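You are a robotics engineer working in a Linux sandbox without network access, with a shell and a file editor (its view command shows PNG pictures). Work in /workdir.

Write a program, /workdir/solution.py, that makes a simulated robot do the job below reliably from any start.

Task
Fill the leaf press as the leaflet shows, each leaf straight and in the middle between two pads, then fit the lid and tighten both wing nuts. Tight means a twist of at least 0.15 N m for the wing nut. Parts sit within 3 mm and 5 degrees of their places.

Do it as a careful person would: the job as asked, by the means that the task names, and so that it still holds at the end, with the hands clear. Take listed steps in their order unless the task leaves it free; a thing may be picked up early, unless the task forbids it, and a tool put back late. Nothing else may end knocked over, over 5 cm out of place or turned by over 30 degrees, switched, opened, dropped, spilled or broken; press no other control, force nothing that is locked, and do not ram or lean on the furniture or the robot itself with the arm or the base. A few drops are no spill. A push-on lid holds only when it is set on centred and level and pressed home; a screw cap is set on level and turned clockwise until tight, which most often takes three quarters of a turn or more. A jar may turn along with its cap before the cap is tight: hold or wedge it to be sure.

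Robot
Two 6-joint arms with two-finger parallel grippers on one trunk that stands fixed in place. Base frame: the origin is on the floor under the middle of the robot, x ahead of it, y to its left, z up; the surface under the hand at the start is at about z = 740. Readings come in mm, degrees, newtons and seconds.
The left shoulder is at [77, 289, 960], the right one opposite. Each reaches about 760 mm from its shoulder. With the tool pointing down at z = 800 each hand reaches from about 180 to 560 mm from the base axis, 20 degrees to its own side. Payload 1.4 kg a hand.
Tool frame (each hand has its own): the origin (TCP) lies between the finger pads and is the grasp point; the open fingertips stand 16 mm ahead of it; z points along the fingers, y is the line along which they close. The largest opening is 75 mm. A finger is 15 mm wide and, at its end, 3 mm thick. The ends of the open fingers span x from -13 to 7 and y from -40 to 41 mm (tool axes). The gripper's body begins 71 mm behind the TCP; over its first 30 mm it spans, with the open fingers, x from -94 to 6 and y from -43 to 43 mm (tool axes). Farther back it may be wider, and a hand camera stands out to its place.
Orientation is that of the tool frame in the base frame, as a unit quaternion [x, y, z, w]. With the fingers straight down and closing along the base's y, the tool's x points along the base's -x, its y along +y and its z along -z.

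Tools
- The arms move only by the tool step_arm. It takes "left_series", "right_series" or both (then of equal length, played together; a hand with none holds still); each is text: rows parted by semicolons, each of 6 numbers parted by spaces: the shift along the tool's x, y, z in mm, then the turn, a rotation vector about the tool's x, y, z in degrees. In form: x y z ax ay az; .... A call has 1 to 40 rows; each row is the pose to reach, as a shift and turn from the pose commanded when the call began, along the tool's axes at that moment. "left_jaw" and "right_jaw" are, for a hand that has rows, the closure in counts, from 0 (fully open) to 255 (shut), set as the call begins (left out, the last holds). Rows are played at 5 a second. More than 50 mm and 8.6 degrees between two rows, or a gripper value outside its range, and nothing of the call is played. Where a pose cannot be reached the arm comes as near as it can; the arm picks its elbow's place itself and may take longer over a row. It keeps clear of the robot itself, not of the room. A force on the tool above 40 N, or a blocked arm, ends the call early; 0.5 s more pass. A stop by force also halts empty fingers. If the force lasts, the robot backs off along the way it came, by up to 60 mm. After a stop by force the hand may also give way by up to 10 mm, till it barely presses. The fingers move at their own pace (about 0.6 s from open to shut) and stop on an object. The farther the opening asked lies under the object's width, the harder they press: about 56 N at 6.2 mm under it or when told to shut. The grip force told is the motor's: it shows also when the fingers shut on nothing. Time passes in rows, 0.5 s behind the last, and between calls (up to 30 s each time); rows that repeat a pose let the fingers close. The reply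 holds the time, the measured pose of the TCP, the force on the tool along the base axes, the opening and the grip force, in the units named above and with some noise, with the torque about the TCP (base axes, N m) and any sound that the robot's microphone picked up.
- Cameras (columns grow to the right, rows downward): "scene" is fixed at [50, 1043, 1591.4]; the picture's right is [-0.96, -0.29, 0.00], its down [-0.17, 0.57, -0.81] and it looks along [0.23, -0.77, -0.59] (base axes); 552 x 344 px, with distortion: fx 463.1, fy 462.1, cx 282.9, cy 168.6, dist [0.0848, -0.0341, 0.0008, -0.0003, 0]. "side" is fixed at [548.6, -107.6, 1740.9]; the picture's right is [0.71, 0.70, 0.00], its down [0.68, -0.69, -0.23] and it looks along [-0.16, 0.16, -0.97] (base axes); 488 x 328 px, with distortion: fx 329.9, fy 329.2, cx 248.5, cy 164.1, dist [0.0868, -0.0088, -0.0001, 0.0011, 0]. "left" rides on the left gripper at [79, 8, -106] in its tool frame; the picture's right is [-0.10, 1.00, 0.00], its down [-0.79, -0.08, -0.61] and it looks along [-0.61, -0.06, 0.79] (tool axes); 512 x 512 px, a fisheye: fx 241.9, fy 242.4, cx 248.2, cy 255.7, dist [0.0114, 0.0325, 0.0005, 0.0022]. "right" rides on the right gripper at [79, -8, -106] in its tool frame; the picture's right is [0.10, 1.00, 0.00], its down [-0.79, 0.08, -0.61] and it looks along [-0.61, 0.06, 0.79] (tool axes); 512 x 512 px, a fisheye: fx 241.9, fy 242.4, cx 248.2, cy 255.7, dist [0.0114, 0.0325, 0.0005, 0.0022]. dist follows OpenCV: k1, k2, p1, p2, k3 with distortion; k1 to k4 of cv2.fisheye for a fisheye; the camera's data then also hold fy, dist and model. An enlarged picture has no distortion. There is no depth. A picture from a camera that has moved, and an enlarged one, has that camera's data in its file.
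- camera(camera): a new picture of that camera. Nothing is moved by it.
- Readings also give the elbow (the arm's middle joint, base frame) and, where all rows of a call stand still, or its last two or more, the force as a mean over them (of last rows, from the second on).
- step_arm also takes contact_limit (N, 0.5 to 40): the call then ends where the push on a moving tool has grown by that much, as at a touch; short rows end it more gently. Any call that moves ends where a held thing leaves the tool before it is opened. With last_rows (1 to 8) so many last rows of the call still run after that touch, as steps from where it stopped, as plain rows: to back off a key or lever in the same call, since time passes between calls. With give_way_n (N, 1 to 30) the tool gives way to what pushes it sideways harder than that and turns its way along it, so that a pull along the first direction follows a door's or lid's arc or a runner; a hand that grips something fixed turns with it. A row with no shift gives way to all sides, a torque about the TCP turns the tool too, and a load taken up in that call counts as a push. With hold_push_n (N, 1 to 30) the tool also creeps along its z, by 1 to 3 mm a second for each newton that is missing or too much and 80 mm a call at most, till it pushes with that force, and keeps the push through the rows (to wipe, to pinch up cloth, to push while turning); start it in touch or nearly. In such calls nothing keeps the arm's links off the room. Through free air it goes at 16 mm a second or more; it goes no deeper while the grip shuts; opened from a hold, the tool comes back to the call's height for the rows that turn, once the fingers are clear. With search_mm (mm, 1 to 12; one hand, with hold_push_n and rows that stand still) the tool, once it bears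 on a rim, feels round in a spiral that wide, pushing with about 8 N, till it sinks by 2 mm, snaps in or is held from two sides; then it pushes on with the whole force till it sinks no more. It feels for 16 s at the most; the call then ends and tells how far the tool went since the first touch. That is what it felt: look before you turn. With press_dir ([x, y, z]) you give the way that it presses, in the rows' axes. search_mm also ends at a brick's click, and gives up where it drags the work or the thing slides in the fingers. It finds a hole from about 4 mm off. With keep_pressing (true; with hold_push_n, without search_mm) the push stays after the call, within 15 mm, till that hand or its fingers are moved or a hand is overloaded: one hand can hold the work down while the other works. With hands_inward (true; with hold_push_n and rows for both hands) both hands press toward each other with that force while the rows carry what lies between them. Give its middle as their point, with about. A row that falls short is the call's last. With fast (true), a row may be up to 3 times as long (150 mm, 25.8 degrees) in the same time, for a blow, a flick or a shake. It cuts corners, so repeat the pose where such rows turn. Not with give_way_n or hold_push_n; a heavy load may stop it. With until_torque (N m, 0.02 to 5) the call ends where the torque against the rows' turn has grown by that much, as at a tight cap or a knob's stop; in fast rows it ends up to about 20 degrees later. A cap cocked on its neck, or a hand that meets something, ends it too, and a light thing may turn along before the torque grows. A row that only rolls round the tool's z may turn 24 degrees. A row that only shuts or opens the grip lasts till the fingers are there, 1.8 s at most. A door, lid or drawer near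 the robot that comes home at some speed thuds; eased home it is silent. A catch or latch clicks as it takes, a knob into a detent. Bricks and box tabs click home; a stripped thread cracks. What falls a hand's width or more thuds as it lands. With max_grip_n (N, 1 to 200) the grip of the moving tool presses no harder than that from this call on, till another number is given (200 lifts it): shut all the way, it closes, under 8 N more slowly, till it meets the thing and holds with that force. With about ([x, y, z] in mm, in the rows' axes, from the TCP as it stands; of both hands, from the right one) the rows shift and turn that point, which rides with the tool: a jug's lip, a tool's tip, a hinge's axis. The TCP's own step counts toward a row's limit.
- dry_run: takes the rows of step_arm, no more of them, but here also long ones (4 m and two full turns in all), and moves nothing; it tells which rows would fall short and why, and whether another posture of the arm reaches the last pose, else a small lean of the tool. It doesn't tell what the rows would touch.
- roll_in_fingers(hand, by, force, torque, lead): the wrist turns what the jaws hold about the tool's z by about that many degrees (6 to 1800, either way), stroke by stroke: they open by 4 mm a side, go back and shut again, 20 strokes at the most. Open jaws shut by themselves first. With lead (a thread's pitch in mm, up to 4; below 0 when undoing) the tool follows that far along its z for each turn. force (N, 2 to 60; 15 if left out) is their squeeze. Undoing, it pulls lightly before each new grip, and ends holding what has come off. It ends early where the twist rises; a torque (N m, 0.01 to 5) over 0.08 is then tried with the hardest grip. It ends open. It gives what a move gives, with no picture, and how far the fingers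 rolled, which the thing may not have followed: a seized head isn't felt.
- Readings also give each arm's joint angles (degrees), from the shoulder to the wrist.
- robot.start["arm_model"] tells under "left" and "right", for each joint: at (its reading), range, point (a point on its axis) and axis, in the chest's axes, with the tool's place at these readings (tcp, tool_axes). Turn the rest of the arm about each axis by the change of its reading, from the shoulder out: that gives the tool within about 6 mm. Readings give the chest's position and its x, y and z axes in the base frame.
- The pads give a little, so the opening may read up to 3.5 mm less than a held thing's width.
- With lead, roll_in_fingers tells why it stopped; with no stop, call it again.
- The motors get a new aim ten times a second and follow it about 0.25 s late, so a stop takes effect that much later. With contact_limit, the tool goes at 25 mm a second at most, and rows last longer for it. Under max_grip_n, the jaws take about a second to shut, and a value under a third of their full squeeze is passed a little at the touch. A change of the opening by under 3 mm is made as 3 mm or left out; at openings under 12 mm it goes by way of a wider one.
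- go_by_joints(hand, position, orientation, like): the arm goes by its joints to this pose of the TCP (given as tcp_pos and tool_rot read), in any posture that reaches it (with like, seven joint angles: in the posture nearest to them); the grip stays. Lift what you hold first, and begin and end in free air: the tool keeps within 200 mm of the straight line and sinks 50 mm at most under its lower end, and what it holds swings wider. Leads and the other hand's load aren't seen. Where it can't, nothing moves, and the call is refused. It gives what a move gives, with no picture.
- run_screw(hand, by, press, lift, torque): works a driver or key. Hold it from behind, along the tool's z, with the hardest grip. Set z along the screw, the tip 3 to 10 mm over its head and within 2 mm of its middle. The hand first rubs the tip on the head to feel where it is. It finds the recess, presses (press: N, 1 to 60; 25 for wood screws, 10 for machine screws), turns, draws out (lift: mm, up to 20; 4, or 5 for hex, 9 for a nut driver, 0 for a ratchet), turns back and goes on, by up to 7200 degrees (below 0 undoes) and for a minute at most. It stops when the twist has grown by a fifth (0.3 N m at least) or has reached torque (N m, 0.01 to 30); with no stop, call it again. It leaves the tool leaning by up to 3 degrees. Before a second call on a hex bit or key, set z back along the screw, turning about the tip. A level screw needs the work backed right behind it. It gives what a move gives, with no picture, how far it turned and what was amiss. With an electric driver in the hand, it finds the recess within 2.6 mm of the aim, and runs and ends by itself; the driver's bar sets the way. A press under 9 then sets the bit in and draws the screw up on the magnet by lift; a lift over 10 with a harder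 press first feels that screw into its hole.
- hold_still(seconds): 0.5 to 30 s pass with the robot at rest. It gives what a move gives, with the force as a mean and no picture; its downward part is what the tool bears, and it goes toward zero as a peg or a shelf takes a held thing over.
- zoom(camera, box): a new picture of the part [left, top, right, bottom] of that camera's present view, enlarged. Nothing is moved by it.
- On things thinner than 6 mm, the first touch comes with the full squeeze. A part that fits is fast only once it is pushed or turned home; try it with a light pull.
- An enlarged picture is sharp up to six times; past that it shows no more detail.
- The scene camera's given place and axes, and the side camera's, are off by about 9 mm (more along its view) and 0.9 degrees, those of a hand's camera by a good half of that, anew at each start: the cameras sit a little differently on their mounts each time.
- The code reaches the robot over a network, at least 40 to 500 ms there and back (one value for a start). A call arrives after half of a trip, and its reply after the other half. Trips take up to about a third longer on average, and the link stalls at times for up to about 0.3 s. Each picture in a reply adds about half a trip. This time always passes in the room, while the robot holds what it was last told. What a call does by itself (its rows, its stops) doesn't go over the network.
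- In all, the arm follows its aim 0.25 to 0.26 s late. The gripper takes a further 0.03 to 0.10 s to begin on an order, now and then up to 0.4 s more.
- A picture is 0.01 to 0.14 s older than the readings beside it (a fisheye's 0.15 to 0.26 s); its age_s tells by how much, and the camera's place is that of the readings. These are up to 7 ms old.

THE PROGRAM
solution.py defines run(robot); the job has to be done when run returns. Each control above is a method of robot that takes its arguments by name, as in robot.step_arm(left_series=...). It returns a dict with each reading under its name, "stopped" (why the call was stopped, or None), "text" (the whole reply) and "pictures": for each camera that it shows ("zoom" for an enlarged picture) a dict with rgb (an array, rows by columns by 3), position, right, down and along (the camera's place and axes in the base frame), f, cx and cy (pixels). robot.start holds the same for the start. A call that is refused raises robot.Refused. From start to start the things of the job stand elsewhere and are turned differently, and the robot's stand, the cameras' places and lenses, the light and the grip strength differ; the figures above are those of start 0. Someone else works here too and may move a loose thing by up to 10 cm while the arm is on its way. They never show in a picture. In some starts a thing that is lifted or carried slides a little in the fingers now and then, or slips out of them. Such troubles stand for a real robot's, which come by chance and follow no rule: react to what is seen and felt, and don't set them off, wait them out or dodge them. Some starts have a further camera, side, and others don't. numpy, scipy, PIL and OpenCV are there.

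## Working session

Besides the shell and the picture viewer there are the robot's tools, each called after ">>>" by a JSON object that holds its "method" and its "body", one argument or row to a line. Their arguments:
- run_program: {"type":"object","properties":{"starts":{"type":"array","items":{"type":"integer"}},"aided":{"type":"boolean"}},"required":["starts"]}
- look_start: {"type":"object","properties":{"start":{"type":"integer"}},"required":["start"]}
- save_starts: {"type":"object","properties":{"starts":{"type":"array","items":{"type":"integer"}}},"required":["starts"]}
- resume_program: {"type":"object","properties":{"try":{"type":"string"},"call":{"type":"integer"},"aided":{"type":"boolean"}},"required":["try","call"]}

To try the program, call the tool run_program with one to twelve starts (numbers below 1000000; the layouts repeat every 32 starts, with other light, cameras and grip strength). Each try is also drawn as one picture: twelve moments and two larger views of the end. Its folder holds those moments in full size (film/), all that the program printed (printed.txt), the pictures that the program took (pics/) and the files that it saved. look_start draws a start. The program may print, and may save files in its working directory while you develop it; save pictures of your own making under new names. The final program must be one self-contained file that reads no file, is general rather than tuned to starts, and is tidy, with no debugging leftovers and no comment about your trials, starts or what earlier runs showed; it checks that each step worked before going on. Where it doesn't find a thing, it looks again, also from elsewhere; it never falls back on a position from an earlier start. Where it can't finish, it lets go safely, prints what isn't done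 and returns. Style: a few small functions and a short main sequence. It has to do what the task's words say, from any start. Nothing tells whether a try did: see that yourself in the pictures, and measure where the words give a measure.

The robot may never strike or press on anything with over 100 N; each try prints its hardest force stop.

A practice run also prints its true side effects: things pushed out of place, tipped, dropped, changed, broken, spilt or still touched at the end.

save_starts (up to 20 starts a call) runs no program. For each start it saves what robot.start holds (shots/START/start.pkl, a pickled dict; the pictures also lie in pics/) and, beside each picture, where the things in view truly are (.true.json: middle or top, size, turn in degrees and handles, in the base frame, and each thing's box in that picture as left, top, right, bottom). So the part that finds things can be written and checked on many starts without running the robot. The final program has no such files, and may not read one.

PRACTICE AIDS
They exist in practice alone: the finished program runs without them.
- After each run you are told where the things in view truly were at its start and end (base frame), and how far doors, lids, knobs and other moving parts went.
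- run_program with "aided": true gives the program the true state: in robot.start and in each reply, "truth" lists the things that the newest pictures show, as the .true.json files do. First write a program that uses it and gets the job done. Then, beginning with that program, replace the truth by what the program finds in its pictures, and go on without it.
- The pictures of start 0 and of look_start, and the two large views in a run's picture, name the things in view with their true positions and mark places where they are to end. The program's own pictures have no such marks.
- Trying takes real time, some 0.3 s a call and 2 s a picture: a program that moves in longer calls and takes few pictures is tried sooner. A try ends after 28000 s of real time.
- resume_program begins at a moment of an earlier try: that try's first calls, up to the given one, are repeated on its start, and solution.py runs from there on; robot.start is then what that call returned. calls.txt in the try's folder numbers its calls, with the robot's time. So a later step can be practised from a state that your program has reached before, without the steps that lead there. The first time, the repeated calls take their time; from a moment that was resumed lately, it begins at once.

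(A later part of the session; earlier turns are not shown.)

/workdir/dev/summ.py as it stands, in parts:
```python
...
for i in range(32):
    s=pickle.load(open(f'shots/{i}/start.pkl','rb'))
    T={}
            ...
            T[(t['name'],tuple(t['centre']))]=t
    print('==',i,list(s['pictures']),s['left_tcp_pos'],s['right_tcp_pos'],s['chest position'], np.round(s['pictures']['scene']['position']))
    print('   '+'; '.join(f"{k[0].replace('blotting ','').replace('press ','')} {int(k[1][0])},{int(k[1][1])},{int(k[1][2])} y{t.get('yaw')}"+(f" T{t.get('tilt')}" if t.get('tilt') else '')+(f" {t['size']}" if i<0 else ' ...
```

```bash
cd /workdir; cat > dev/mont.py <<'E'
import pickle, sys, numpy as np, cv2
def mont(ids,cam,cols,out,sc=1):
    ims=[]
    for i in ids:
        s=pickle.load(open(f'shots/{i}/start.pkl','rb'))
        im=s['pictures'][cam]['rgb'][:,:,::-1].copy()
        im=cv2.resize(im,None,fx=sc,fy=sc,interpolation=cv2.INTER_CUBIC)
        cv2.putText(im,str(i),(5,20),0,0.7,(0,255,255),2)
        ims.append(im)
    h=max(i.shape[0] for i in ims); w=max(i.shape[1] for i in ims)
    rows=(len(ims)+cols-1)//cols
    M=np.zeros((rows*h,cols*w,3),np.uint8)
    for k,im in enumerate(ims):
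        M[k//cols*h:k//cols*h+im.shape[0],k%cols*w:k%cols*w+im.shape[1]]=im
    cv2.imwrite(out,M)
mont(range(12),'scene',3,'view/scene_a.png')
mont(range(12),'side',3,'view/side_a.png')
mont([3,5,8,12,13,29],'right',3,'view/right_a.png')
for i in range(32):
    s=pickle.load(open(f'shots/{i}/start.pkl','rb'))
    print(i,[(c,p['rgb'].shape[:2],p['f']) for c,p in s['pictures'].items()], np.round(s['pictures']['side']['position']))
E
python3 dev/mont.py
```

```text
0 [('scene', (344, 552), 463.1), ('right', (512, 512), 241.9), ('left', (512, 512), 241.9), ('side', (328, 488), 329.9)] [ 549. -108. 1741.]
1 [('scene', (344, 552), 338.5), ('right', (512, 512), 241.9), ('left', (512, 512), 241.9), ('side', (328, 488), 285.3)] [ 164.  -14. 1751.]
2 [('scene', (344, 552), 463.1), ('right', (512, 512), 241.9), ('left', (512, 512), 241.9), ('side', (328, 488), 382.9)] [ 146.   55. 1800.]
3 [('scene', (344, 552), 402.0), ('right', (512, 512), 241.9), ('left', (512, 512), 241.9), ('side', (328, 488), 354.3)] [ 144.   69. 1817.]
4 [('scene', (344, 552), 443.0), ('right', (512, 512), 241.9), ('left', (512, 512), 241.9), ('side', (328, 488), 309.0)] [ 217.  134. 1787.]
5 [('scene', (344, 552), 463.1), ('right', (512, 512), 241.9), ('left', (512, 512), 241.9), ('side', (328, 488), 284.1)] [ 536.  249. 1783.]
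6 [('scene', (344, 552), 390.0), ('right', (512, 512), 241.9), ('left', (512, 512), 241.9), ('side', (328, 488), 366.2)] [ 225.  179. 1756.]
7 [('scene', (344, 552), 384.1), ('right', (512, 512), 241.9), ('left', (512, 512), 241.9), ('side', (328, 488), 358.2)] [ 256.  144. 1788.]
8 [('scene', (344, 552), 371.2), ('right', (512, 512), 241.9), ('left', (512, 512), 241.9), ('side', (328, 488), 309.1)] [ 190.  215. 1737.]
9 [('scene', (344, 552), 417.1), ('right', (512, 512), 241.9), ('left', (512, 512), 241.9), ('side', (328, 488), 382.0)] [ 118.  273. 1735.]
10 [('scene', (344, 552), 370.8), ('right', (512, 512), 241.9), ('left', (512, 512), 241.9), ('side', (328, 488), 352.3)] [ 193.  295. 1762.]
11 [('scene', (344, 552), 390.7), ('right', (512, 512), 241.9), ('left', (512, 512), 241.9), ('side', (328, 488), 348.0)] [ 219.  288. 1757.]
12 [('scene', (344, 552), 396.2), ('right', (512, 512), 241.9), ('left', (512, 512), 241.9), ('side', (328, 488), 368.6)] [ 229.  188. 1786.]
13 [('scene', (344, 552), 371.2), ('right', (512, 512), 241.9), ('left', (512, 512), 241.9), ('side', (328, 488), 375.2)] [ 319.  248. 1753.]
14 [('scene', (344, 552), 463.1), ('right', (512, 512), 241.9), ('left', (512, 512), 241.9), ('side', (328, 488), 329.2)] [ 579.  152. 1777.]
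15 [('scene', (344, 552), 444.6), ('right', (512, 512), 241.9), ('left', (512, 512), 241.9), ('side', (328, 488), 433.2)] [  56.  186. 2070.]
16 [('scene', (344, 552), 463.1), ('right', (512, 512), 241.9), ('left', (512, 512), 241.9), ('side', (328, 488), 353.8)] [ 163.  114. 1795.]
17 [('scene', (344, 552), 384.7), ('right', (512, 512), 241.9), ('left', (512, 512), 241.9), ('side', (328, 488), 375.3)] [ 200.  634. 1589.]
18 [('scene', (344, 552), 463.1), ('right', (512, 512), 241.9), ('left', (512, 512), 241.9), ('side', (328, 488), 433.2)] [ 491.   72. 2116.]
19 [('scene', (344, 552), 392.1), ('right', (512, 512), 241.9), ('left', (512, 512), 241.9), ('side', (328, 488), 346.7)] [  93.  268. 1749.]
20 [('scene', (344, 552), 384.4), ('right', (512, 512), 241.9), ('left', (512, 512), 241.9), ('side', (328, 488), 433.2)] [  90.  149. 2097.]
21 [('scene', (344, 552), 373.2), ('right', (512, 512), 241.9), ('left', (512, 512), 241.9), ('side', (328, 488), 413.5)] [ 126.  678. 1571.]
22 [('scene', (344, 552), 463.1), ('right', (512, 512), 241.9), ('left', (512, 512), 241.9), ('side', (328, 488), 350.4)] [ 200.  110. 1764.]
23 [('scene', (344, 552), 400.7), ('right', (512, 512), 241.9), ('left', (512, 512), 241.9), ('side', (328, 488), 320.8)] [ 542.  212. 1739.]
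24 [('scene', (344, 552), 463.1), ('right', (512, 512), 241.9), ('left', (512, 512), 241.9), ('side', (328, 488), 349.2)] [ 107.  182. 1747.]
25 [('scene', (344, 552), 463.1), ('right', (512, 512), 241.9), ('left', (512, 512), 241.9), ('side', (328, 488), 353.9)] [ 208.  309. 1726.]
26 [('scene', (344, 552), 363.1), ('right', (512, 512), 241.9), ('left', (512, 512), 241.9), ('side', (328, 488), 373.9)] [ 608.   74. 1806.]
27 [('scene', (344, 552), 391.4), ('right', (512, 512), 241.9), ('left', (512, 512), 241.9), ('side', (328, 488), 419.4)] [ 645.  297. 2076.]
28 [('scene', (344, 552), 463.1), ('right', (512, 512), 241.9), ('left', (512, 512), 241.9), ('side', (328, 488), 389.6)] [ 716.   79. 1833.]
29 [('scene', (344, 552), 383.2), ('right', (512, 512), 241.9), ('left', (512, 512), 241.9), ('side', (328, 488), 433.2)] [ 213.  302. 2107.]
30 [('scene', (344, 552), 463.1), ('right', (512, 512), 241.9), ('left', (512, 512), 241.9), ('side', (328, 488), 366.5)] [ 181.  221. 1769.]
31 [('scene', (344, 552), 405.3), ('right', (512, 512), 241.9), ('left', (512, 512), 241.9), ('side', (328, 488), 433.2)] [  66.  398. 2054.]
```

View /workdir/view/scene_a.png

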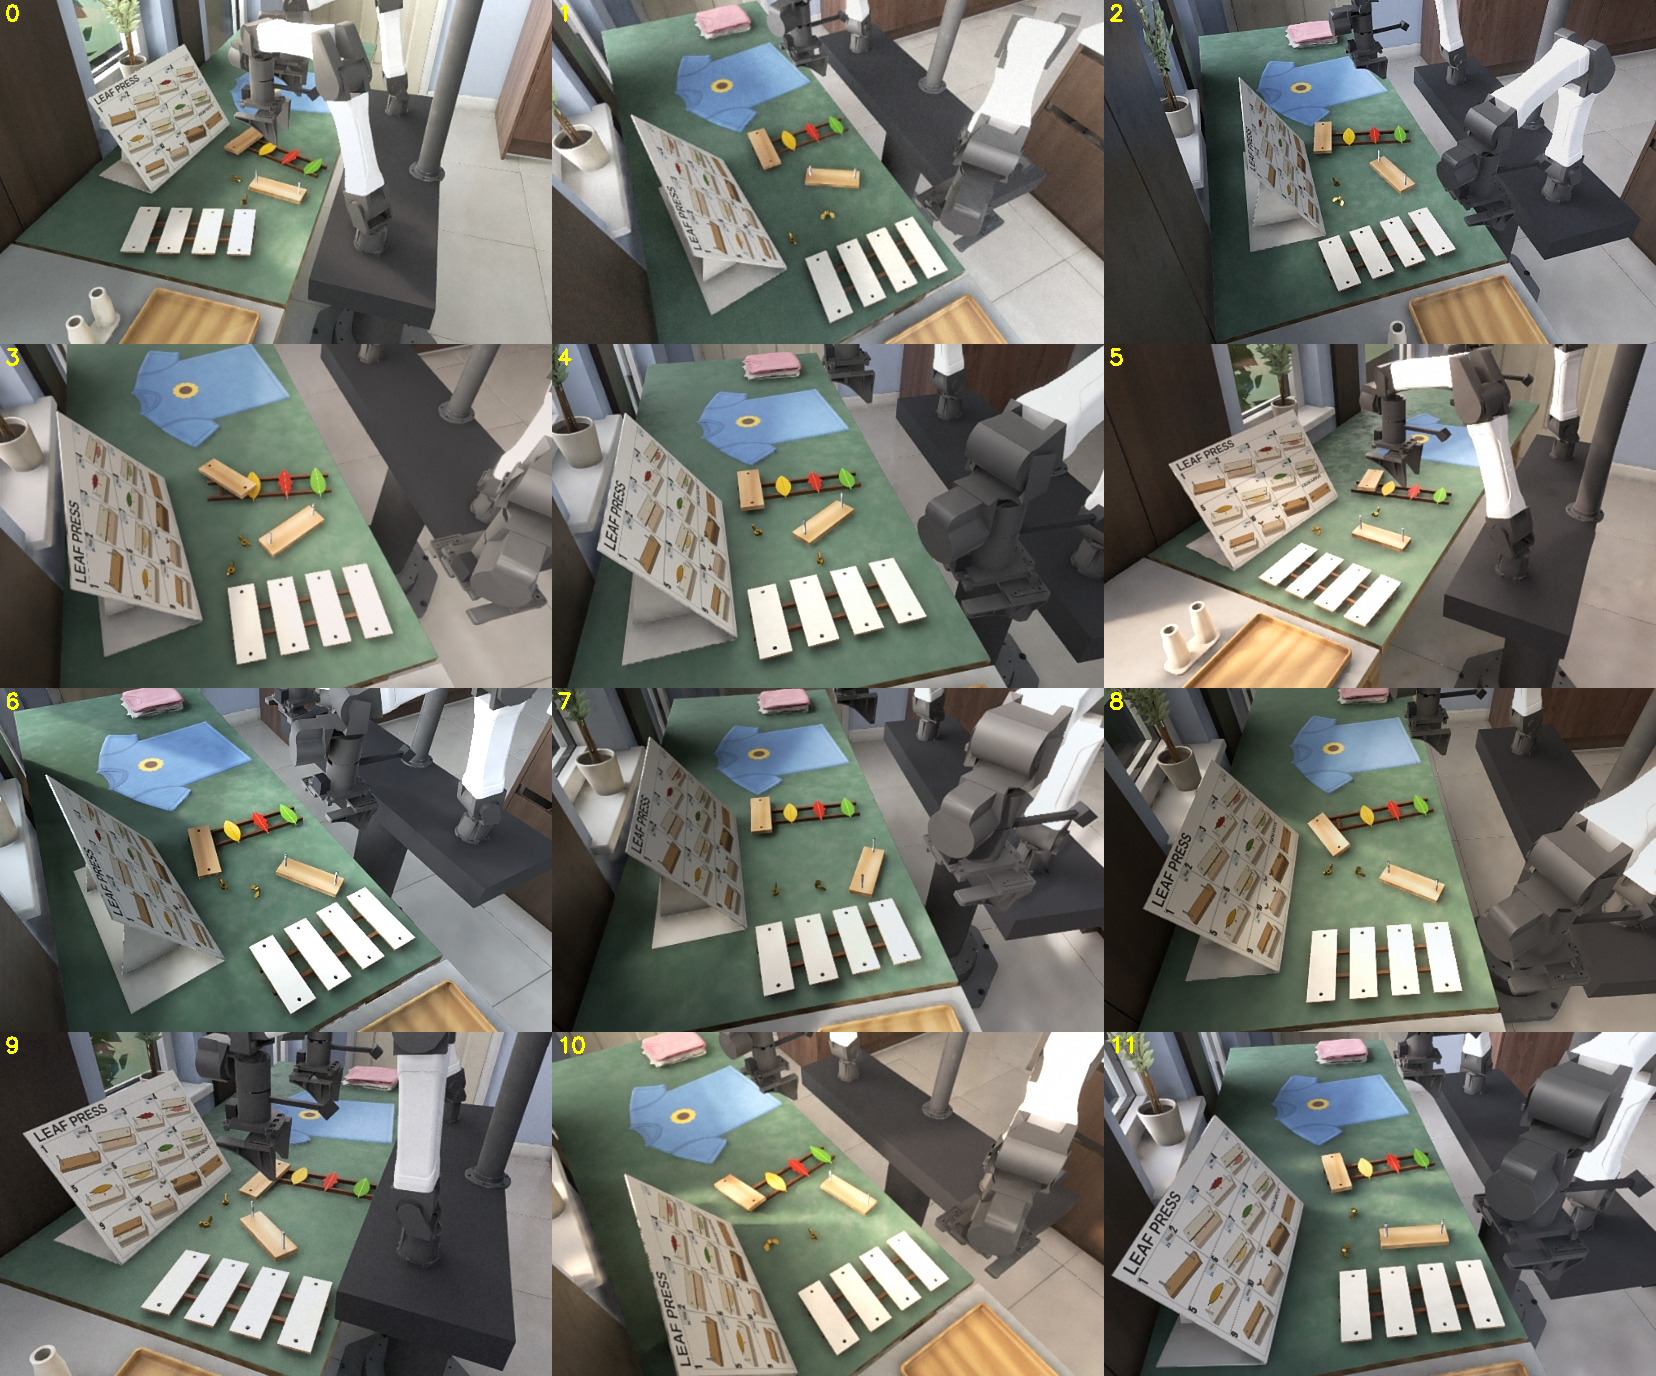

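View /workdir/view/right_a.png

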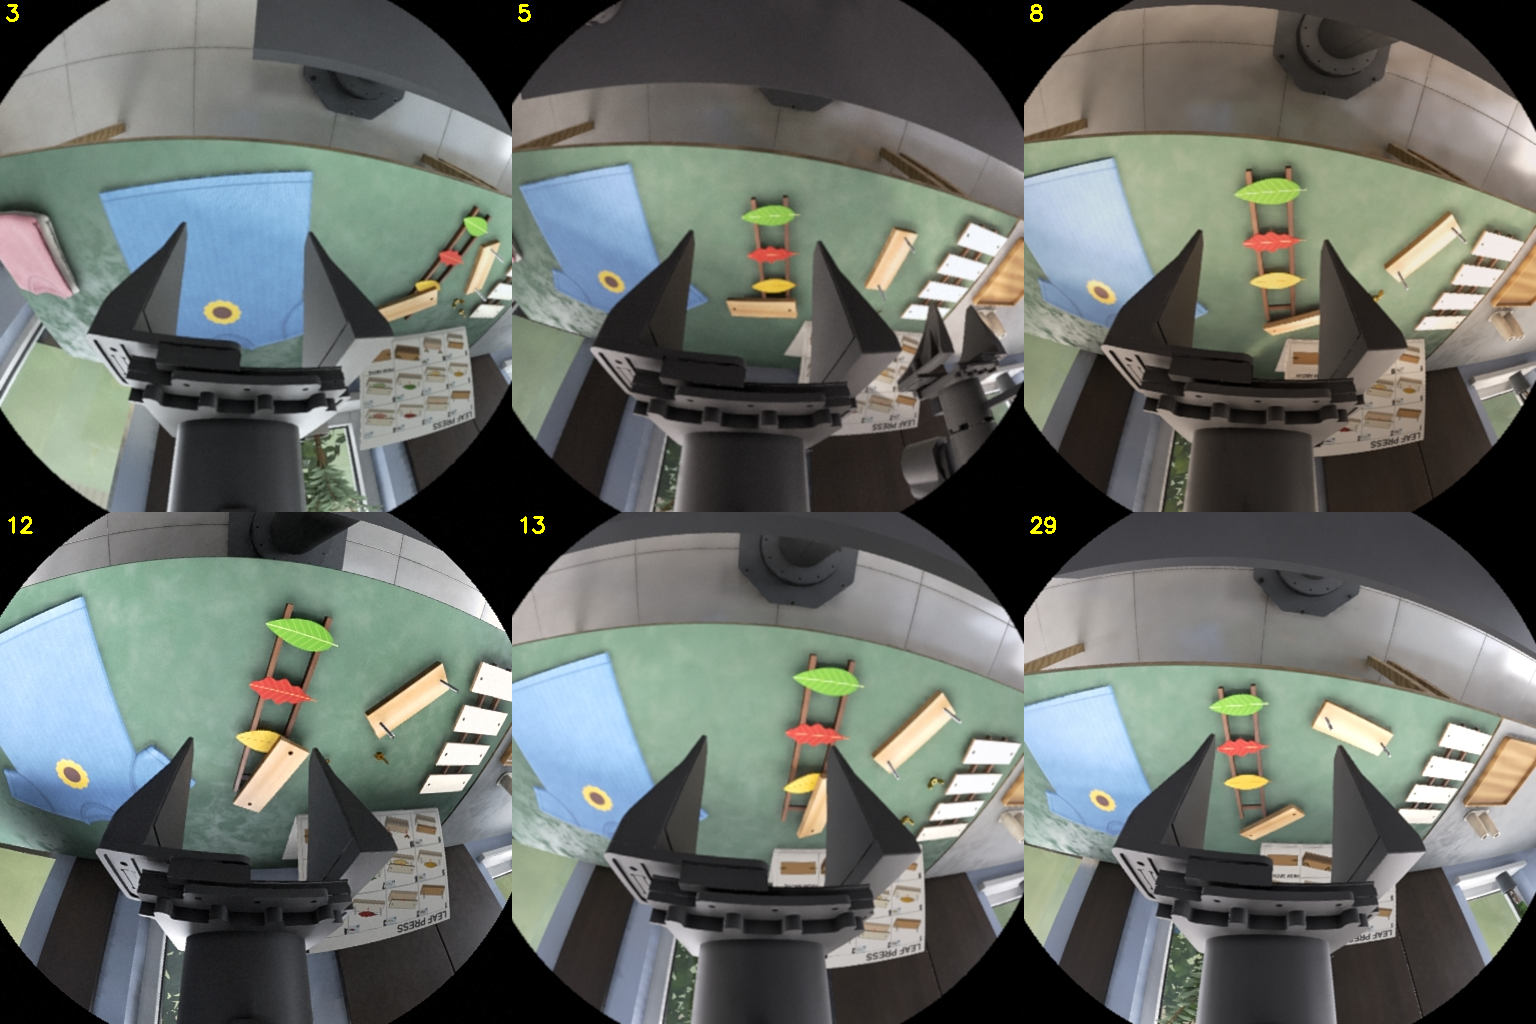

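```bash
cd /workdir; cat > solution.py <<'E'
import numpy as np, time
def run(robot):
    s=robot.start
    print(s.keys())
    print(s.get('truth'))
    r=robot.zoom(camera='scene',box=[80,35,240,195]); print(r['text'],{k:(v if k!='rgb' else v.shape) for k,v in r['pictures']['zoom'].items()})
    r=robot.zoom(camera='side',box=[220,200,430,328])
    r=robot.zoom(camera='side',box=[300,205,400,290])
    r=robot.zoom(camera='side',box=[230,245,330,328])
    r=robot.zoom(camera='left',box=[180,110,300,270]); print(r['text'],{k:(v if k!='rgb' else v.shape) for k,v in r['pictures']['zoom'].items()})
    r=robot.zoom(camera='left',box=[200,190,290,280])
    r=robot.zoom(camera='right',box=[190,80,390,290])
    r=robot.zoom(camera='scene',box=[225,160,315,215])
    r=robot.step_arm(left_series='0 0 10 0 0 0;0 0 20 0 0 0'); print(r['text'], r.keys(), r['pictures'].keys())
    r=robot.hold_still(seconds=1); print(r['text'])
    r=robot.camera(camera='left'); print(r['text'], r.keys())
    r=robot.dry_run(left_series='-400 0 100 0 0 0'); print(r['text'], r.keys())
    print([a for a in dir(robot) if not a.startswith('_')])
E
```

```text
(no output)
```

>>> {"method": "run_program", "body": {
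  "starts": [0],
  "aided": true
}}

```text
start 0: the program ran to its end; ended at 7 s after 12 calls; force stops 0; side effects: none; picture: runs/003_start0/film.png
truly, at the start (base frame, mm): press base middle [344.0, 53.0, 769.0], turned -7.0 degrees; blotting pad middle [379.0, 247.0, 754.0], turned -76.0 degrees; red oak leaf middle [353.0, -104.0, 753.0], turned -108.0 degrees; blotting pad middle [461.0, 268.0, 754.0], turned -76.0 degrees; yellow beech leaf middle [433.0, -130.0, 753.0], turned -108.0 degrees; blotting pad middle [544.0, 289.0, 754.0], turned -76.0 degrees; green salal leaf middle [272.0, -77.0, 753.0], turned -108.0 degrees; blotting pad middle [626.0, 310.0, 754.0], turned -76.0 degrees; press lid middle [514.0, -156.0, 758.0], turned -108.0 degrees; wing nut middle [418.0, 127.0, 750.0], turned -93.0 degrees; wing nut middle [477.0, 35.0, 746.0], turned -25.0 degrees; leaf rest middle [393.0, -117.0, 746.0], turned -108.0 degrees; pad rest middle [502.0, 279.0, 746.0], turned -76.0 degrees; leaf press leaflet middle [741.0, -59.0, 873.0], turned -99.0 degrees
truly, at the end (base frame, mm): press base middle [344.0, 53.0, 769.0], turned -7.0 degrees; blotting pad middle [379.0, 247.0, 754.0], turned -76.0 degrees; red oak leaf middle [353.0, -104.0, 753.0], turned -108.0 degrees; blotting pad middle [461.0, 268.0, 754.0], turned -76.0 degrees; yellow beech leaf middle [433.0, -130.0, 753.0], turned -108.0 degrees; blotting pad middle [544.0, 289.0, 754.0], turned -76.0 degrees; green salal leaf middle [272.0, -77.0, 753.0], turned -108.0 degrees; blotting pad middle [626.0, 310.0, 754.0], turned -76.0 degrees; press lid middle [514.0, -156.0, 758.0], turned -108.0 degrees; wing nut middle [418.0, 127.0, 750.0], turned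 -93.0 degrees; wing nut middle [477.0, 35.0, 746.0], turned -25.0 degrees; leaf rest middle [393.0, -117.0, 746.0], turned -108.0 degrees; pad rest middle [502.0, 279.0, 746.0], turned -76.0 degrees; leaf press leaflet middle [741.0, -59.0, 873.0], turned -99.0 degrees
ay([0.097 , 0.9953, 0.0022]), 'down': array([ 0.7851, -0.0779,  0.6144]), 'along': array([ 0.6117, -0.0579, -0.7889]), 'f': 675.2, 'cx': 283.4, 'cy': 470.8, 'age_s': 0.23, 'rgb': (512, 512, 3)}
t: 4.7
left_tcp_pos: [320.6, 99.0, 959.6]
left_tool_rot: [-0.001, 1.0, 0.001, 0.003]
left_ft_force: [1.4, -1.6, 0.8]
left_moment: [0.03, 0.02, -0.01]
left_gripper_width: 74.9
left_finger_force: 0.1
left_joint angles: [33.5, 20.4, 0.0, 85.1, 74.4, 90.2, 33.6]
left_elbow: [153.1, 237.9, 1207.9]
right_tcp_pos: [343.1, -194.4, 958.1]
right_tool_rot: [0.001, 1.0, 0.001, -0.002]
right_ft_force: [-0.1, -0.2, 0.2]
right_moment: [-0.01, 0.01, 0.0]
right_gripper_width: 74.9
right_finger_force: 0.0
right_joint angles: [17.8, 15.9, 0.0, 91.4, 72.9, 89.9, 17.9]
right_elbow: [148.0, -272.2, 1213.9]
left joints allow a turn about the tool's z of: [160.0, -80.0]
chest position: [0.0, -0.0, 960.1]
chest axes: [[1.0, 0.0, 0.0], [0.0, 1.0, 0.0], [0.0, 0.0, 1.0]] dict_keys(['stopped', 'text', 't', 'left_tcp_pos', 'left_tool_rot', 'left_ft_force', 'left_moment', 'left_gripper_width', 'left_finger_force', 'left_joint angles', 'left_elbow', 'right_tcp_pos', 'right_tool_rot', 'right_ft_force', 'right_moment', 'right_gripper_width', 'right_finger_force', 'right_joint angles', 'right_elbow', "left joints allow a turn about the tool's z of", 'chest position', 'chest axes', 'truth', 'pictures']) dict_keys([])
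t: 6.5
left_tcp_pos: [320.2, 98.8, 959.5]
left_tool_rot: [0.0, 1.0, 0.001, 0.002]
left_ft_force: [0.8, -0.1, 0.3]
left_mean force: [0.28, -0.25, 0.42]
left_moment: [0.04, -0.02, 0.0]
left_gripper_width: 74.9
left_finger_force: 0.1
left_joint angles: [33.6, 20.4, 0.0, 85.1, 74.4, 90.2, 33.6]
left_elbow: [153.1, 238.1, 1207.0]
right_tcp_pos: [343.1, -194.4, 958.1]
right_tool_rot: [0.001, 1.0, 0.001, -0.002]
right_ft_force: [0.2, -0.4, -1.0]
right_mean force: [-0.04, -0.12, 0.14]
right_moment: [-0.01, 0.01, -0.01]
right_gripper_width: 74.9
right_finger_force: 0.0
right_joint angles: [17.8, 15.9, 0.0, 91.4, 72.9, 89.9, 17.9]
right_elbow: [148.0, -272.2, 1213.9]
chest position: [0.0, -0.0, 960.1]
chest axes: [[1.0, 0.0, 0.0], [0.0, 1.0, 0.0], [0.0, 0.0, 1.0]]
taken dict_keys(['stopped', 'text', 'taken', 'truth', 'pictures'])
left hand would fall short: row 1 (row 1: joint 4 at its end (1 is at the shoulder); short by 271.0 mm and 0.0 degrees; no clear posture reaches the last pose from here) dict_keys(['stopped', 'text', 'left hand would fall short', 'truth', 'pictures'])
['Refused', 'start']
```

```bash
cd /workdir; ls -R runs/003_start0; cat runs/003_start0/calls.txt; head -c 5000 runs/003_start0/printed.txt
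```

```text
runs/003_start0:
calls.txt
film
film.png
pics
printed.txt
solution.py

runs/003_start0/film:
00_0s.png
01_0s.png
02_0s.png
03_7s.png
04_7s.png
05_7s.png
06_7s.png
07_7s.png
08_7s.png
09_7s.png
10_7s.png
11_7s.png

runs/003_start0/pics:
000_left.json
000_left.png
000_right.json
000_right.png
000_scene.json
000_scene.png
000_side.json
000_side.png
001_zoom.json
001_zoom.png
002_zoom.json
002_zoom.png
003_zoom.json
003_zoom.png
004_zoom.json
004_zoom.png
005_zoom.json
005_zoom.png
006_zoom.json
006_zoom.png
007_zoom.json
007_zoom.png
008_zoom.json
008_zoom.png
012_left.json
012_left.png
1 0.2 s zoom
2 0.6 s zoom
3 1.1 s zoom
4 1.5 s zoom
5 2.0 s zoom
6 2.4 s zoom
7 2.9 s zoom
8 3.4 s zoom
9 4.7 s step_arm
10 6.5 s hold_still
11 6.8 s camera
12 7.3 s dry_run
dict_keys(['stopped', 'text', 't', 'left_tcp_pos', 'left_tool_rot', 'left_ft_force', 'left_moment', 'left_gripper_width', 'left_finger_force', 'left_joint angles', 'left_elbow', 'right_tcp_pos', 'right_tool_rot', 'right_ft_force', 'right_moment', 'right_gripper_width', 'right_finger_force', 'right_joint angles', 'right_elbow', 'chest position', 'chest axes', 'truth', 'pictures', 'arm_model'])
[{'name': 'press base', 'centre': [344.0, 53.0, 769.0], 'size': [160.0, 56.0, 58.0], 'yaw': -7.0, 'tilt': 0, 'foot_top_z': [740.0, 798.0]}, {'name': 'blotting pad', 'centre': [379.0, 247.0, 754.0], 'size': [160.0, 56.0, 5.0], 'yaw': -76.0, 'tilt': 0, 'foot_top_z': [752.0, 757.0]}, {'name': 'red oak leaf', 'centre': [353.0, -104.0, 753.0], 'size': [100.0, 39.0, 2.0], 'yaw': -108.0, 'tilt': 0, 'foot_top_z': [752.0, 753.0]}, {'name': 'blotting pad', 'centre': [461.0, 268.0, 754.0], 'size': [160.0, 56.0, 5.0], 'yaw': -76.0, 'tilt': 0, 'foot_top_z': [752.0, 757.0]}, {'name': 'yellow beech leaf', 'centre': [433.0, -130.0, 753.0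], 'size': [100.0, 40.0, 2.0], 'yaw': -108.0, 'tilt': 0, 'foot_top_z': [752.0, 753.0]}, {'name': 'blotting pad', 'centre': [544.0, 289.0, 754.0], 'size': [160.0, 56.0, 5.0], 'yaw': -76.0, 'tilt': 0, 'foot_top_z': [752.0, 757.0]}, {'name': 'green salal leaf', 'centre': [272.0, -77.0, 753.0], 'size': [100.0, 40.0, 2.0], 'yaw': -108.0, 'tilt': 0, 'foot_top_z': [752.0, 753.0]}, {'name': 'blotting pad', 'centre': [626.0, 310.0, 754.0], 'size': [160.0, 56.0, 5.0], 'yaw': -76.0, 'tilt': 0, 'foot_top_z': [752.0, 757.0]}, {'name': 'press lid', 'centre': [514.0, -156.0, 758.0], 'size': [160.0, 56.0, 12.0], 'yaw': -108.0, 'tilt': 0, 'foot_top_z': [752.0, 764.0]}, {'name': 'wing nut', 'centre': [418.0, 127.0, 750.0], 'size': [39.0, 15.0, 20.0], 'yaw': -93.0, 'tilt': 0, 'foot_top_z': [740.0, 760.0]}, {'name': 'wing nut', 'centre': [477.0, 35.0, 746.0], 'size': [39.0, 15.0, 20.0], 'yaw': -25.0, 'tilt': 116, 'foot_top_z': [735.0, 757.0]}, {'name': 'leaf rest', 'centre': [393.0, -117.0, 746.0], 'size': [62.0, 320.0, 12.0], 'yaw': -108.0, 'tilt': 0, 'foot_top_z': [740.0, 752.0]}, {'name': 'pad rest', 'centre': [502.0, 279.0, 746.0], 'size': [62.0, 320.0, 12.0], 'yaw': -76.0, 'tilt': 0, 'foot_top_z': [740.0, 752.0]}, {'name': 'leaf press leaflet', 'centre': [741.0, -59.0, 873.0], 'size': [420.0, 193.0, 265.0], 'yaw': -99.0, 'tilt': 0, 'foot_top_z': [740.0, 1005.0]}]
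2.17 times; it has an f, cx and cy of its own {'position': array([  50. , 1043. , 1591.4]), 'right': array([-0.957 , -0.2901,  0.    ]), 'down': array([-0.1714,  0.5655, -0.8067]), 'along': array([ 0.234 , -0.772 , -0.5909]), 'f': 1006.5, 'cx': 539.3, 'cy': 289.0, 'age_s': 0.101, 'rgb': (347, 552, 3)}
2.79 times; it has an f, cx and cy of its own {'position': array([ 240.7,  107.2, 1083.7]), 'right': array([0.097 , 0.9953, 0.0022]), 'down': array([ 0.7851, -0.0779,  0.6144]), 'along': array([ 0.6117, -0.0579, -0.7889]), 'f': 675.2, 'cx': 283.4, 'cy': 470.8, 'age_s': 0.23, 'rgb': (512, 512, 3)}
t: 4.7
left_tcp_pos: [320.6, 99.0, 959.6]
left_tool_rot: [-0.001, 1.0, 0.001, 0.003]
left_ft_force: [1.4, -1.6, 0.8]
left_moment: [0.03, 0.02, -0.01]
left_gripper_width: 74.9
left_finger_force: 0.1
left_joint angles: [33.5, 20.4, 0.0, 85.1, 74.4, 90.2, 33.6]
left_elbow: [153.1, 237.9, 1207.9]
right_tcp_pos: [343.1, -194.4, 958.1]
right_tool_rot: [0.001, 1.0, 0.001, -0.002]
right_ft_force: [-0.1, -0.2, 0.2]
right_moment: [-0.01, 0.01, 0.0]
right_gripper_width: 74.9
right_finger_force: 0.0
right_joint angles: [17.8, 15.9, 0.0, 91.4, 72.9, 89.9, 17.9]
right_elbow: [148.0, -272.2, 1213.9]
left joints allow a turn about the tool's z of: [160.0, -80.0]
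chest position: [0.0, -0.0, 960.1]
chest axes: [[1.0, 0.0, 0.0], [0.0, 1.0, 0.0], [0.0, 0.0, 1.0]] dict_keys(['stopped', 'text', 't', 'left_tcp_pos', 'left_tool_rot', 'left_ft_force', 'left_moment', 'left_gripper_width', 'left_finger_force', 'left_joint angles', 'left_elbow', 'right_tcp_pos', 'right_tool_rot', 'right_ft_force', 'right_moment', 'right_gripper_width', 'right_finger_force', 'right_joint angles', 'right_elbow', "left joints allow a turn about the tool's z of", 'chest position', 'chest axes', 'truth', 'pictures']) dict_keys([])
t: 6.5
left_tcp_pos: [320.2, 98.8, 959.5]
left_tool_rot: [0.0, 1.0, 0.001, 0.002]
left_ft_force: [0.8, -0.1, 0.3]
left_mean force: [0.28, -0.25, 0.42]
left_moment: [0.04, -0.02, 0.0]
left_gripper_width: 74.9
left_finger_force: 0.1
left_joint angles: [33.6, 20.4, 0.0, 85.1, 74.4, 90.2, 33.6]
left_elbow: [153.1, 238.1, 1207.0]
right_tcp_pos: [343.1, -194.4, 958.1]
right_tool_rot: [0.001, 1.0, 0.001, -0.002]
right_ft_force: [0.2, -0.4, -1.0]
right_mean force: [-0.04, -0.12, 0.14]
right_moment: [-0.01, 0.01, -0.01]
right_gripper_width: 74.9
right_finger_force: 0.0
right_joint angles: [17.8, 15.9, 0.0, 91.4, 72.9, 89.9, 17.9]
right_elbow: [148.0, -272.2, 1213.9]
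chest position: [0.0, -0.0, 960.1]
chest axes: [[1.0, 0.0, 0.0], [0.0, 1.0, 0.0], [0.0, 0.0, 1.0]]
taken dict_keys(['stopped', 'text', '
```

```bash
cd /workdir; cat > dev/tile.py <<'E'
import sys, cv2, numpy as np
def tile(files,out,cols=3,sc=1.0,labels=True):
    ims=[]
    for f in files:
        im=cv2.imread(f) if isinstance(f,str) else f
        if sc!=1: im=cv2.resize(im,None,fx=sc,fy=sc,interpolation=cv2.INTER_CUBIC if sc>1 else cv2.INTER_AREA)
        if isinstance(f,str) and labels: cv2.putText(im,f.split('/')[-1][:-4],(4,16),0,0.5,(0,255,255),1)
        ims.append(im)
    h=max(i.shape[0] for i in ims); w=max(i.shape[1] for i in ims)
    cols=min(cols,len(ims))
    rows=(len(ims)+cols-1)//cols
    M=np.zeros((rows*h,cols*w,3),np.uint8)
    for k,im in enumerate(ims):
        M[k//cols*h:k//cols*h+im.shape[0],k%cols*w:k%cols*w+im.shape[1]]=im
    cv2.imwrite(out,M)
if __name__=='__main__':
    tile(sys.argv[4:],sys.argv[1],int(sys.argv[2]),float(sys.argv[3]))
E
python3 dev/tile.py view/a.png 3 1 runs/003_start0/pics/00[1-8]_zoom.png
```

```text
(no output)
```

View /workdir/view/a.png

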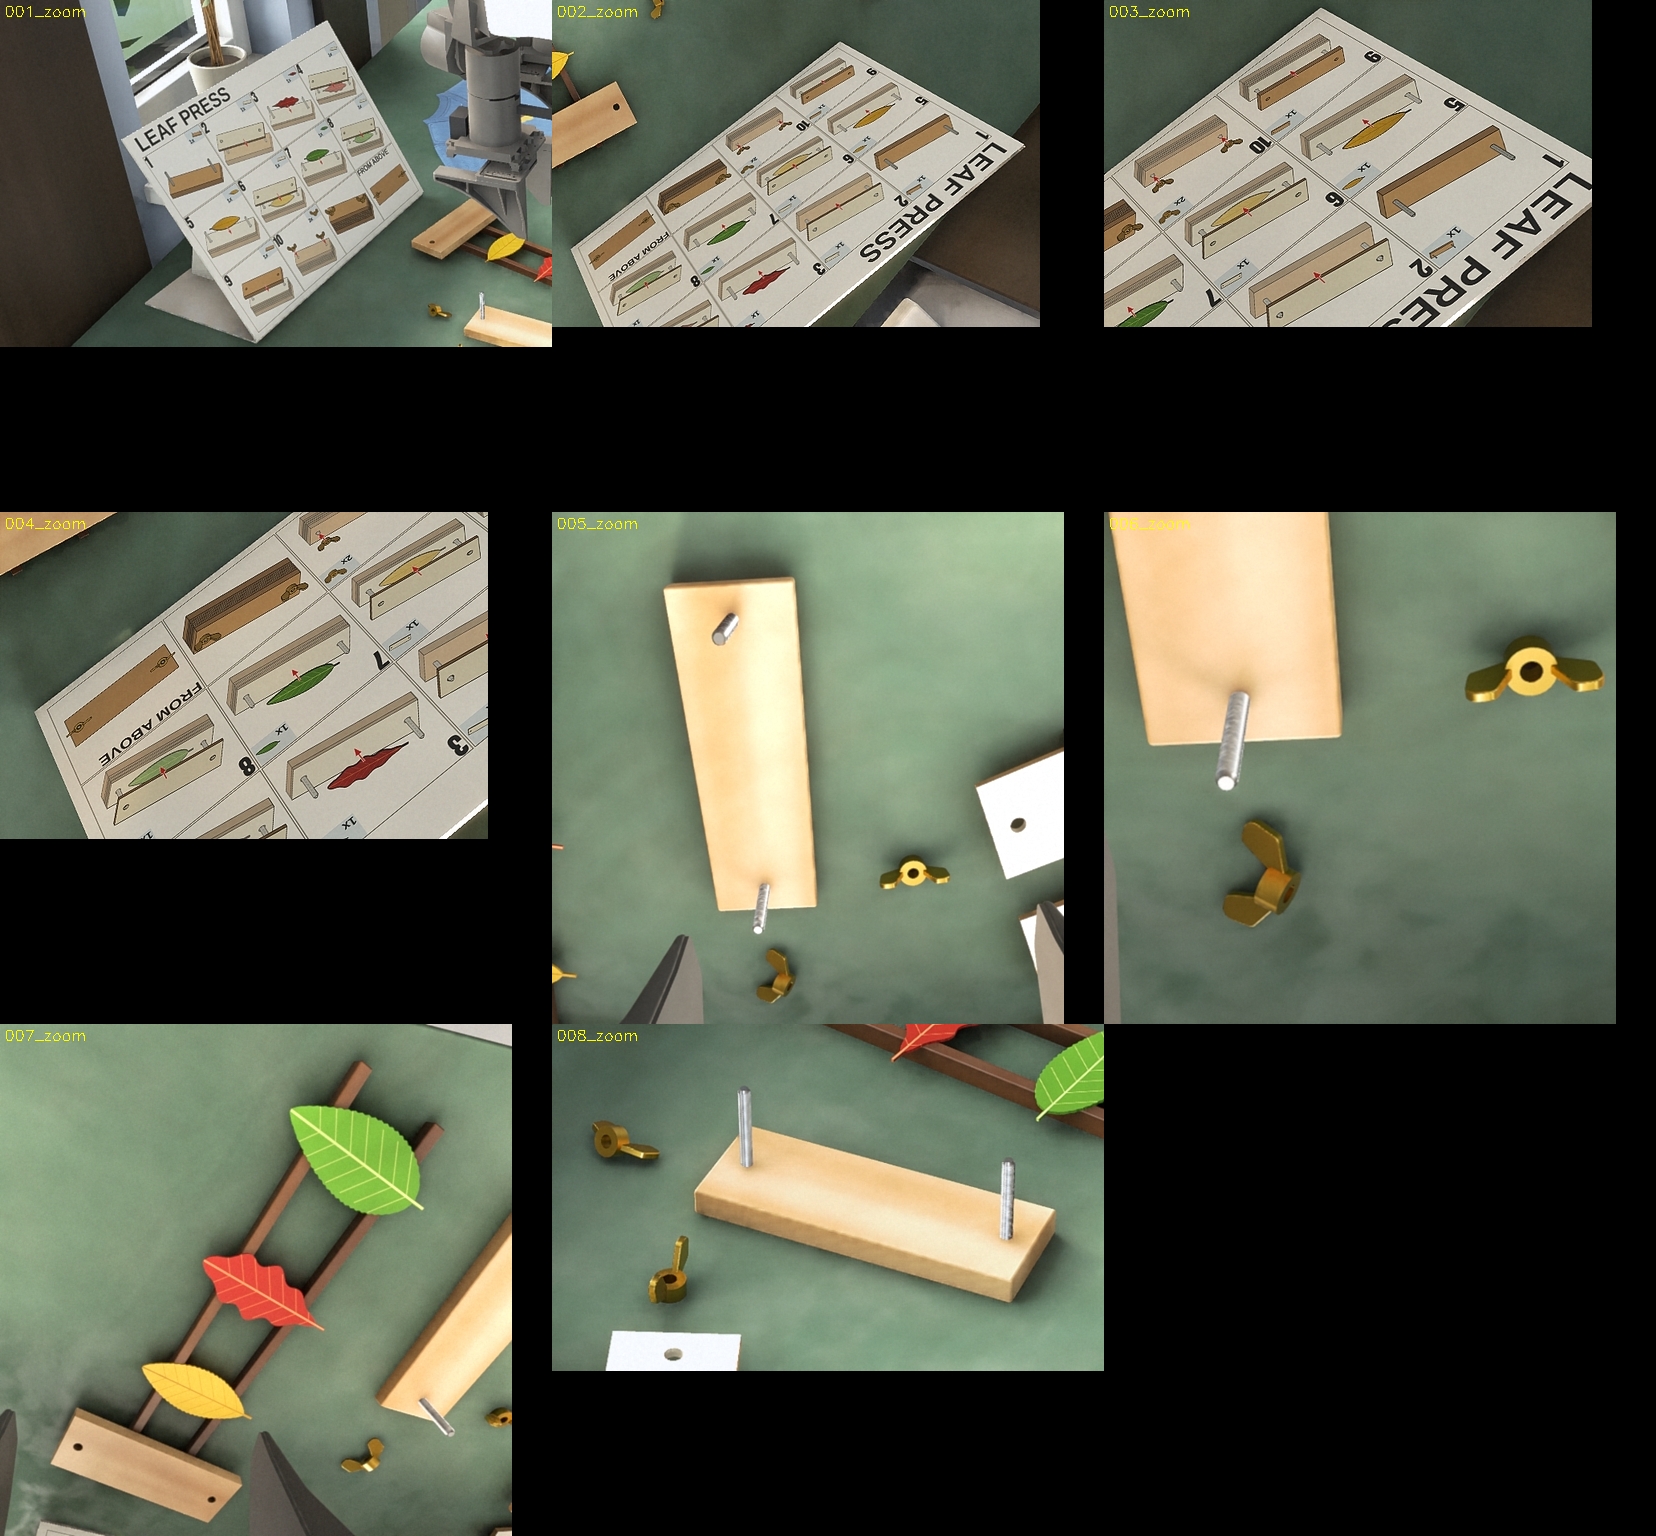

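```bash
cd /workdir; cat > dev/kin.py <<'E'
import numpy as np
from scipy.spatial.transform import Rotation as Rot
def pose(p,R=np.eye(3)):
    T=np.eye(4); T[:3,:3]=R; T[:3,3]=p; return T
def rotv(v): return Rot.from_rotvec(v).as_matrix()
def logr(R): return Rot.from_matrix(R).as_rotvec()
inv=np.linalg.inv
J=[0,1,3,4,5,6]
class Kin:
    def __init__(s,start,side):
        m=start['arm_model'][side]
        C=pose(start['chest position'],np.array(start['chest axes']).T)
        s.at=np.radians(m['at'])[J]; s.rng=np.radians(m['range'])[J]
        s.pt=np.array(m['point'])[J]@C[:3,:3].T+C[:3,3]
        s.ax=np.array(m['axis'])[J]@C[:3,:3].T; s.ax/=np.linalg.norm(s.ax,axis=1)[:,None]
        s.T0=C@pose(m['tcp'],Rot.from_matrix(np.array(m['tool_axes']).T).as_matrix())
    def chain(s,q):
        T=np.eye(4); P=[];A=[]
        for p,a,d in zip(s.pt,s.ax,q-s.at):
            P.append(T[:3,:3]@p+T[:3,3]); A.append(T[:3,:3]@a)
            R=rotv(a*d); T=T@pose(p-R@p,R)
        return T@s.T0,np.array(P),np.array(A)
    def fk(s,q): return s.chain(q)[0]
    def ik(s,T,q=None):
        q=s.at.copy() if q is None else q.copy()
        for i in range(60):
            F,P,A=s.chain(q)
            e=np.r_[T[:3,3]-F[:3,3],200*logr(T[:3,:3]@F[:3,:3].T)]
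            if np.linalg.norm(e)<0.05: break
            Jm=np.c_[np.cross(A,F[:3,3]-P),200*A].T
            dq=np.linalg.solve(Jm.T@Jm+25*np.eye(6),Jm.T@e)
            dq*=min(1,0.5/np.abs(dq).max())
            q=np.clip(q+dq,s.rng[:,0],s.rng[:,1])
        return q,np.linalg.norm(e)
def down(yaw,tilt=0,roll=0):
    "yaw: heading of the tool's -x; tilt: fingers lean along the heading"
    return rotv([0,0,np.radians(yaw)])@rotv([np.radians(roll),0,0])@rotv([0,-np.radians(tilt),0])@np.diag([-1.,1,-1])
E
cat > dev/reach.py <<'E'
import sys; sys.path.insert(0,'dev')
from kin import *
import pickle
s=pickle.load(open('shots/0/start.pkl','rb'))
k=Kin(s,'left')
print(np.round(k.pt,1)); print(np.linalg.norm(np.diff(k.pt,axis=0),axis=1))
for z in (765,820):
  for yaw,tilt,roll in [(0,0,0),(0,15,0),(0,30,0),(0,45,0),(0,60,0),(0,75,0),(0,-30,0),(0,-45,0),(0,-60,0),(90,0,0),(90,0,-10),(90,0,-20),(90,0,10),(90,0,20),(110,0,0),(90,30,0),(90,45,0),(90,60,0),(90,-45,0),(90,-60,0)]:
    ok=[]
    for x in range(100,860,10):
        q,e=k.ik(pose([x,300,z],down(yaw,tilt,roll)),np.radians([0,50,80,30,90,0]))
        if e<1: ok.append(x-60)
    print(z,yaw,tilt,roll,(min(ok),max(ok)) if ok else None)
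E
python3 dev/reach.py
```

```text
[[  60.   300.   919.2]
 [  76.6  288.9  960.1]
 [ 153.3  238.  1207.5]
 [ 363.2   98.6 1219.1]
 [ 396.3   76.8 1145.1]
 [ 363.5   98.7 1109.8]]
[ 45.51461304 263.97056654 252.23982636  83.94551805  52.92957585]
765 0 0 0 (50, 490)
765 0 15 0 (110, 550)
765 0 30 0 (180, 610)
765 0 45 0 (250, 670)
765 0 60 0 (310, 720)
765 0 75 0 (460, 740)
765 0 -30 0 (40, 350)
765 0 -45 0 (40, 280)
765 0 -60 0 (40, 210)
765 90 0 0 (90, 530)
765 90 0 -10 (130, 570)
765 90 0 -20 (180, 610)
765 90 0 10 (50, 490)
765 90 0 20 (40, 440)
765 110 0 0 (100, 540)
765 90 30 0 (100, 530)
765 90 45 0 (230, 510)
765 90 60 0 (460, 480)
765 90 -45 0 (40, 470)
765 90 -60 0 (40, 440)
820 0 0 0 (40, 480)
820 0 15 0 (40, 540)
820 0 30 0 (80, 610)
820 0 45 0 (220, 670)
820 0 60 0 (290, 720)
820 0 75 0 (400, 750)
820 0 -30 0 (40, 330)
820 0 -45 0 (40, 250)
820 0 -60 0 (40, 180)
820 90 0 0 (40, 520)
820 90 0 -10 (40, 560)
820 90 0 -20 (40, 610)
820 90 0 10 (40, 470)
820 90 0 20 (40, 420)
820 110 0 0 (40, 540)
820 90 30 0 (100, 520)
820 90 45 0 (230, 500)
820 90 60 0 (460, 460)
820 90 -45 0 (40, 490)
820 90 -60 0 (40, 440)
```

```bash
cd /workdir; cat > dev/base.py <<'E'
import pickle
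class Arm:
    def __init__(s,robot,side):
        s.robot,s.side=robot,side; s.kin=Kin(robot.start,side); s.last=robot.start; s.cmd=s.read()
    def read(s):
        return pose(s.last[s.side+'_tcp_pos'],Rot.from_quat(s.last[s.side+'_tool_rot']).as_matrix())
    def q(s): return np.radians(s.last[s.side+'_joint angles'])[J]
    def move(s,T,step=30,astep=7,hold=1,jaw=None,**kw):
        D=inv(s.cmd)@T; v=np.degrees(logr(D[:3,:3]))
        n=int(max(1,np.ceil(np.linalg.norm(D[:3,3])/step),np.ceil(np.linalg.norm(v)/astep)))
        rows=[np.r_[D[:3,3],v]*min(1,(i+1)/n) for i in range(n+hold)]
        a={s.side+'_series':';'.join(' '.join('%.3f'%x for x in r) for r in rows)}
        if jaw is not None: a[s.side+'_jaw']=jaw
        s.last=s.robot.step_arm(**a,**kw); s.cmd=T.copy()
        if s.last['stopped']: print('STOP',s.last['stopped']); s.cmd=s.read()
        return s.last
    def err(s):
        R=s.read(); return np.round(np.r_[R[:3,3]-s.cmd[:3,3],np.degrees(logr(R[:3,:3]@s.cmd[:3,:3].T))],2)
def project(c,P):
    P=np.asarray(P,float); X=(P-c['position'])@np.array([c['right'],c['down'],c['along']]).T
    if c.get('model')=='fisheye':
        r=np.hypot(X[...,0],X[...,1])+1e-9; th=np.arctan2(r,X[...,2]); k=c['dist']
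        d=th*(1+k[0]*th**2+k[1]*th**4+k[2]*th**6+k[3]*th**8)/r
        u,v=X[...,0]*d,X[...,1]*d
    else:
        u,v=X[...,0]/X[...,2],X[...,1]/X[...,2]
        if 'dist' in c:
            k1,k2,p1,p2,k3=c['dist']; r2=u*u+v*v; g=1+k1*r2+k2*r2**2+k3*r2**3
            u,v=u*g+2*p1*u*v+p2*(r2+2*u*u),v*g+p1*(r2+2*v*v)+2*p2*u*v
    return np.stack([c['cx']+c['f']*u,c['cy']+c.get('fy',c['f'])*v],-1)
E
cat > dev/exp1.py <<'E'
def run(robot):
    L=Arm(robot,'left'); R=Arm(robot,'right'); log=[]
    B=[t for t in robot.start['truth'] if t['name']=='press base'][0]; c=np.array(B['centre']); 
    def shot(A,tag):
        p=robot.camera(camera=A.side)['pictures'][A.side]
        a=np.radians(B['yaw']); ex=np.array([np.cos(a),np.sin(a),0]); ey=np.array([-np.sin(a),np.cos(a),0])
        P=[np.r_[c[:2],z]+i*100*ex+j*48*ey for i in(-1,1) for j in(-1,1) for z in (740,800)]
        uv=project(p,P); box=[int(x) for x in np.clip(np.r_[uv.min(0),uv.max(0)],0,512)]
        z=robot.zoom(camera=A.side,box=box)['pictures']['zoom']
        log.append(dict(tag=tag,side=A.side,q=A.q(),read=A.read(),cmd=A.cmd,pic=p,zoom=z,force=A.last[A.side+'_ft_force']))
        print(tag,A.err(),A.last[A.side+'_ft_force'],np.round(np.degrees(A.q()),1), 'fk-read',np.round((A.kin.fk(A.q())-A.read())[:3,3],1))
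    R.move(pose([300,-330,930],down(0)))
    for dx,dy,z,yaw,tilt in [(0,0,880,-7,0),(0,0,820,-7,0),(0,60,820,-7,0),(0,0,820,-7,0),(0,-60,820,-7,0),(0,0,820,-7,0),(60,0,820,-7,0),(0,0,820,-7,0),(-60,0,820,-7,0),(0,0,820,-7,0),(0,0,830,40,0),(0,0,820,-7,0),(0,0,830,-60,0),(0,0,820,-7,0),(0,0,830,-110,0),(0,0,840,-40,30),(0,0,840,-7,20),(0,0,850,-7,-20),(0,0,820,-7,0)]:
        L.move(pose([c[0]+dx,c[1]+dy,z],down(yaw,tilt)),hold=2); shot(L,(dx,dy,z,yaw,tilt))
    T=L.cmd.copy()
    for ax in range(3):
        for d in [.5,.5,.5,.5,1,1,-.5,-.5,-.5,-.5,-1,-1]:
            T[ax,3]+=d; L.move(T,hold=1); print(ax,d,L.err(),L.last['left_ft_force'])
    L.move(pose([330,120,860],down(0)))
    r=robot.camera(camera='scene')
    uv=project(r['pictures']['scene'],[330,120,910]); robot.zoom(camera='scene',box=[int(x) for x in np.r_[uv-[70,50],uv+[70,50]]])
    R.move(pose([330,-90,900],down(90,40)),hold=2); print(R.err())
    robot.camera(camera='right'); robot.zoom(camera='right',box=[130,150,370,390])
    L.move(pose([330,120,860],down(0)),jaw=255,hold=5)
    robot.camera(camera='right'); robot.zoom(camera='right',box=[130,150,370,390]); robot.camera(camera='left');robot.zoom(camera='left',box=[200,180,300,280])
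    L.move(pose([330,120,860],down(-90)),jaw=0,hold=5)
    robot.camera(camera='right'); robot.zoom(camera='right',box=[130,150,370,390]); robot.zoom(camera='left',box=[160,150,340,330])
    pickle.dump(log,open('log.pkl','wb'))
E
cat > dev/mk.sh <<'E'
#!/bin/bash
cd /workdir; cat dev/kin.py dev/base.py "$@" > solution.py
E
chmod +x dev/mk.sh; dev/mk.sh dev/exp1.py
```

```text
(no output)
```

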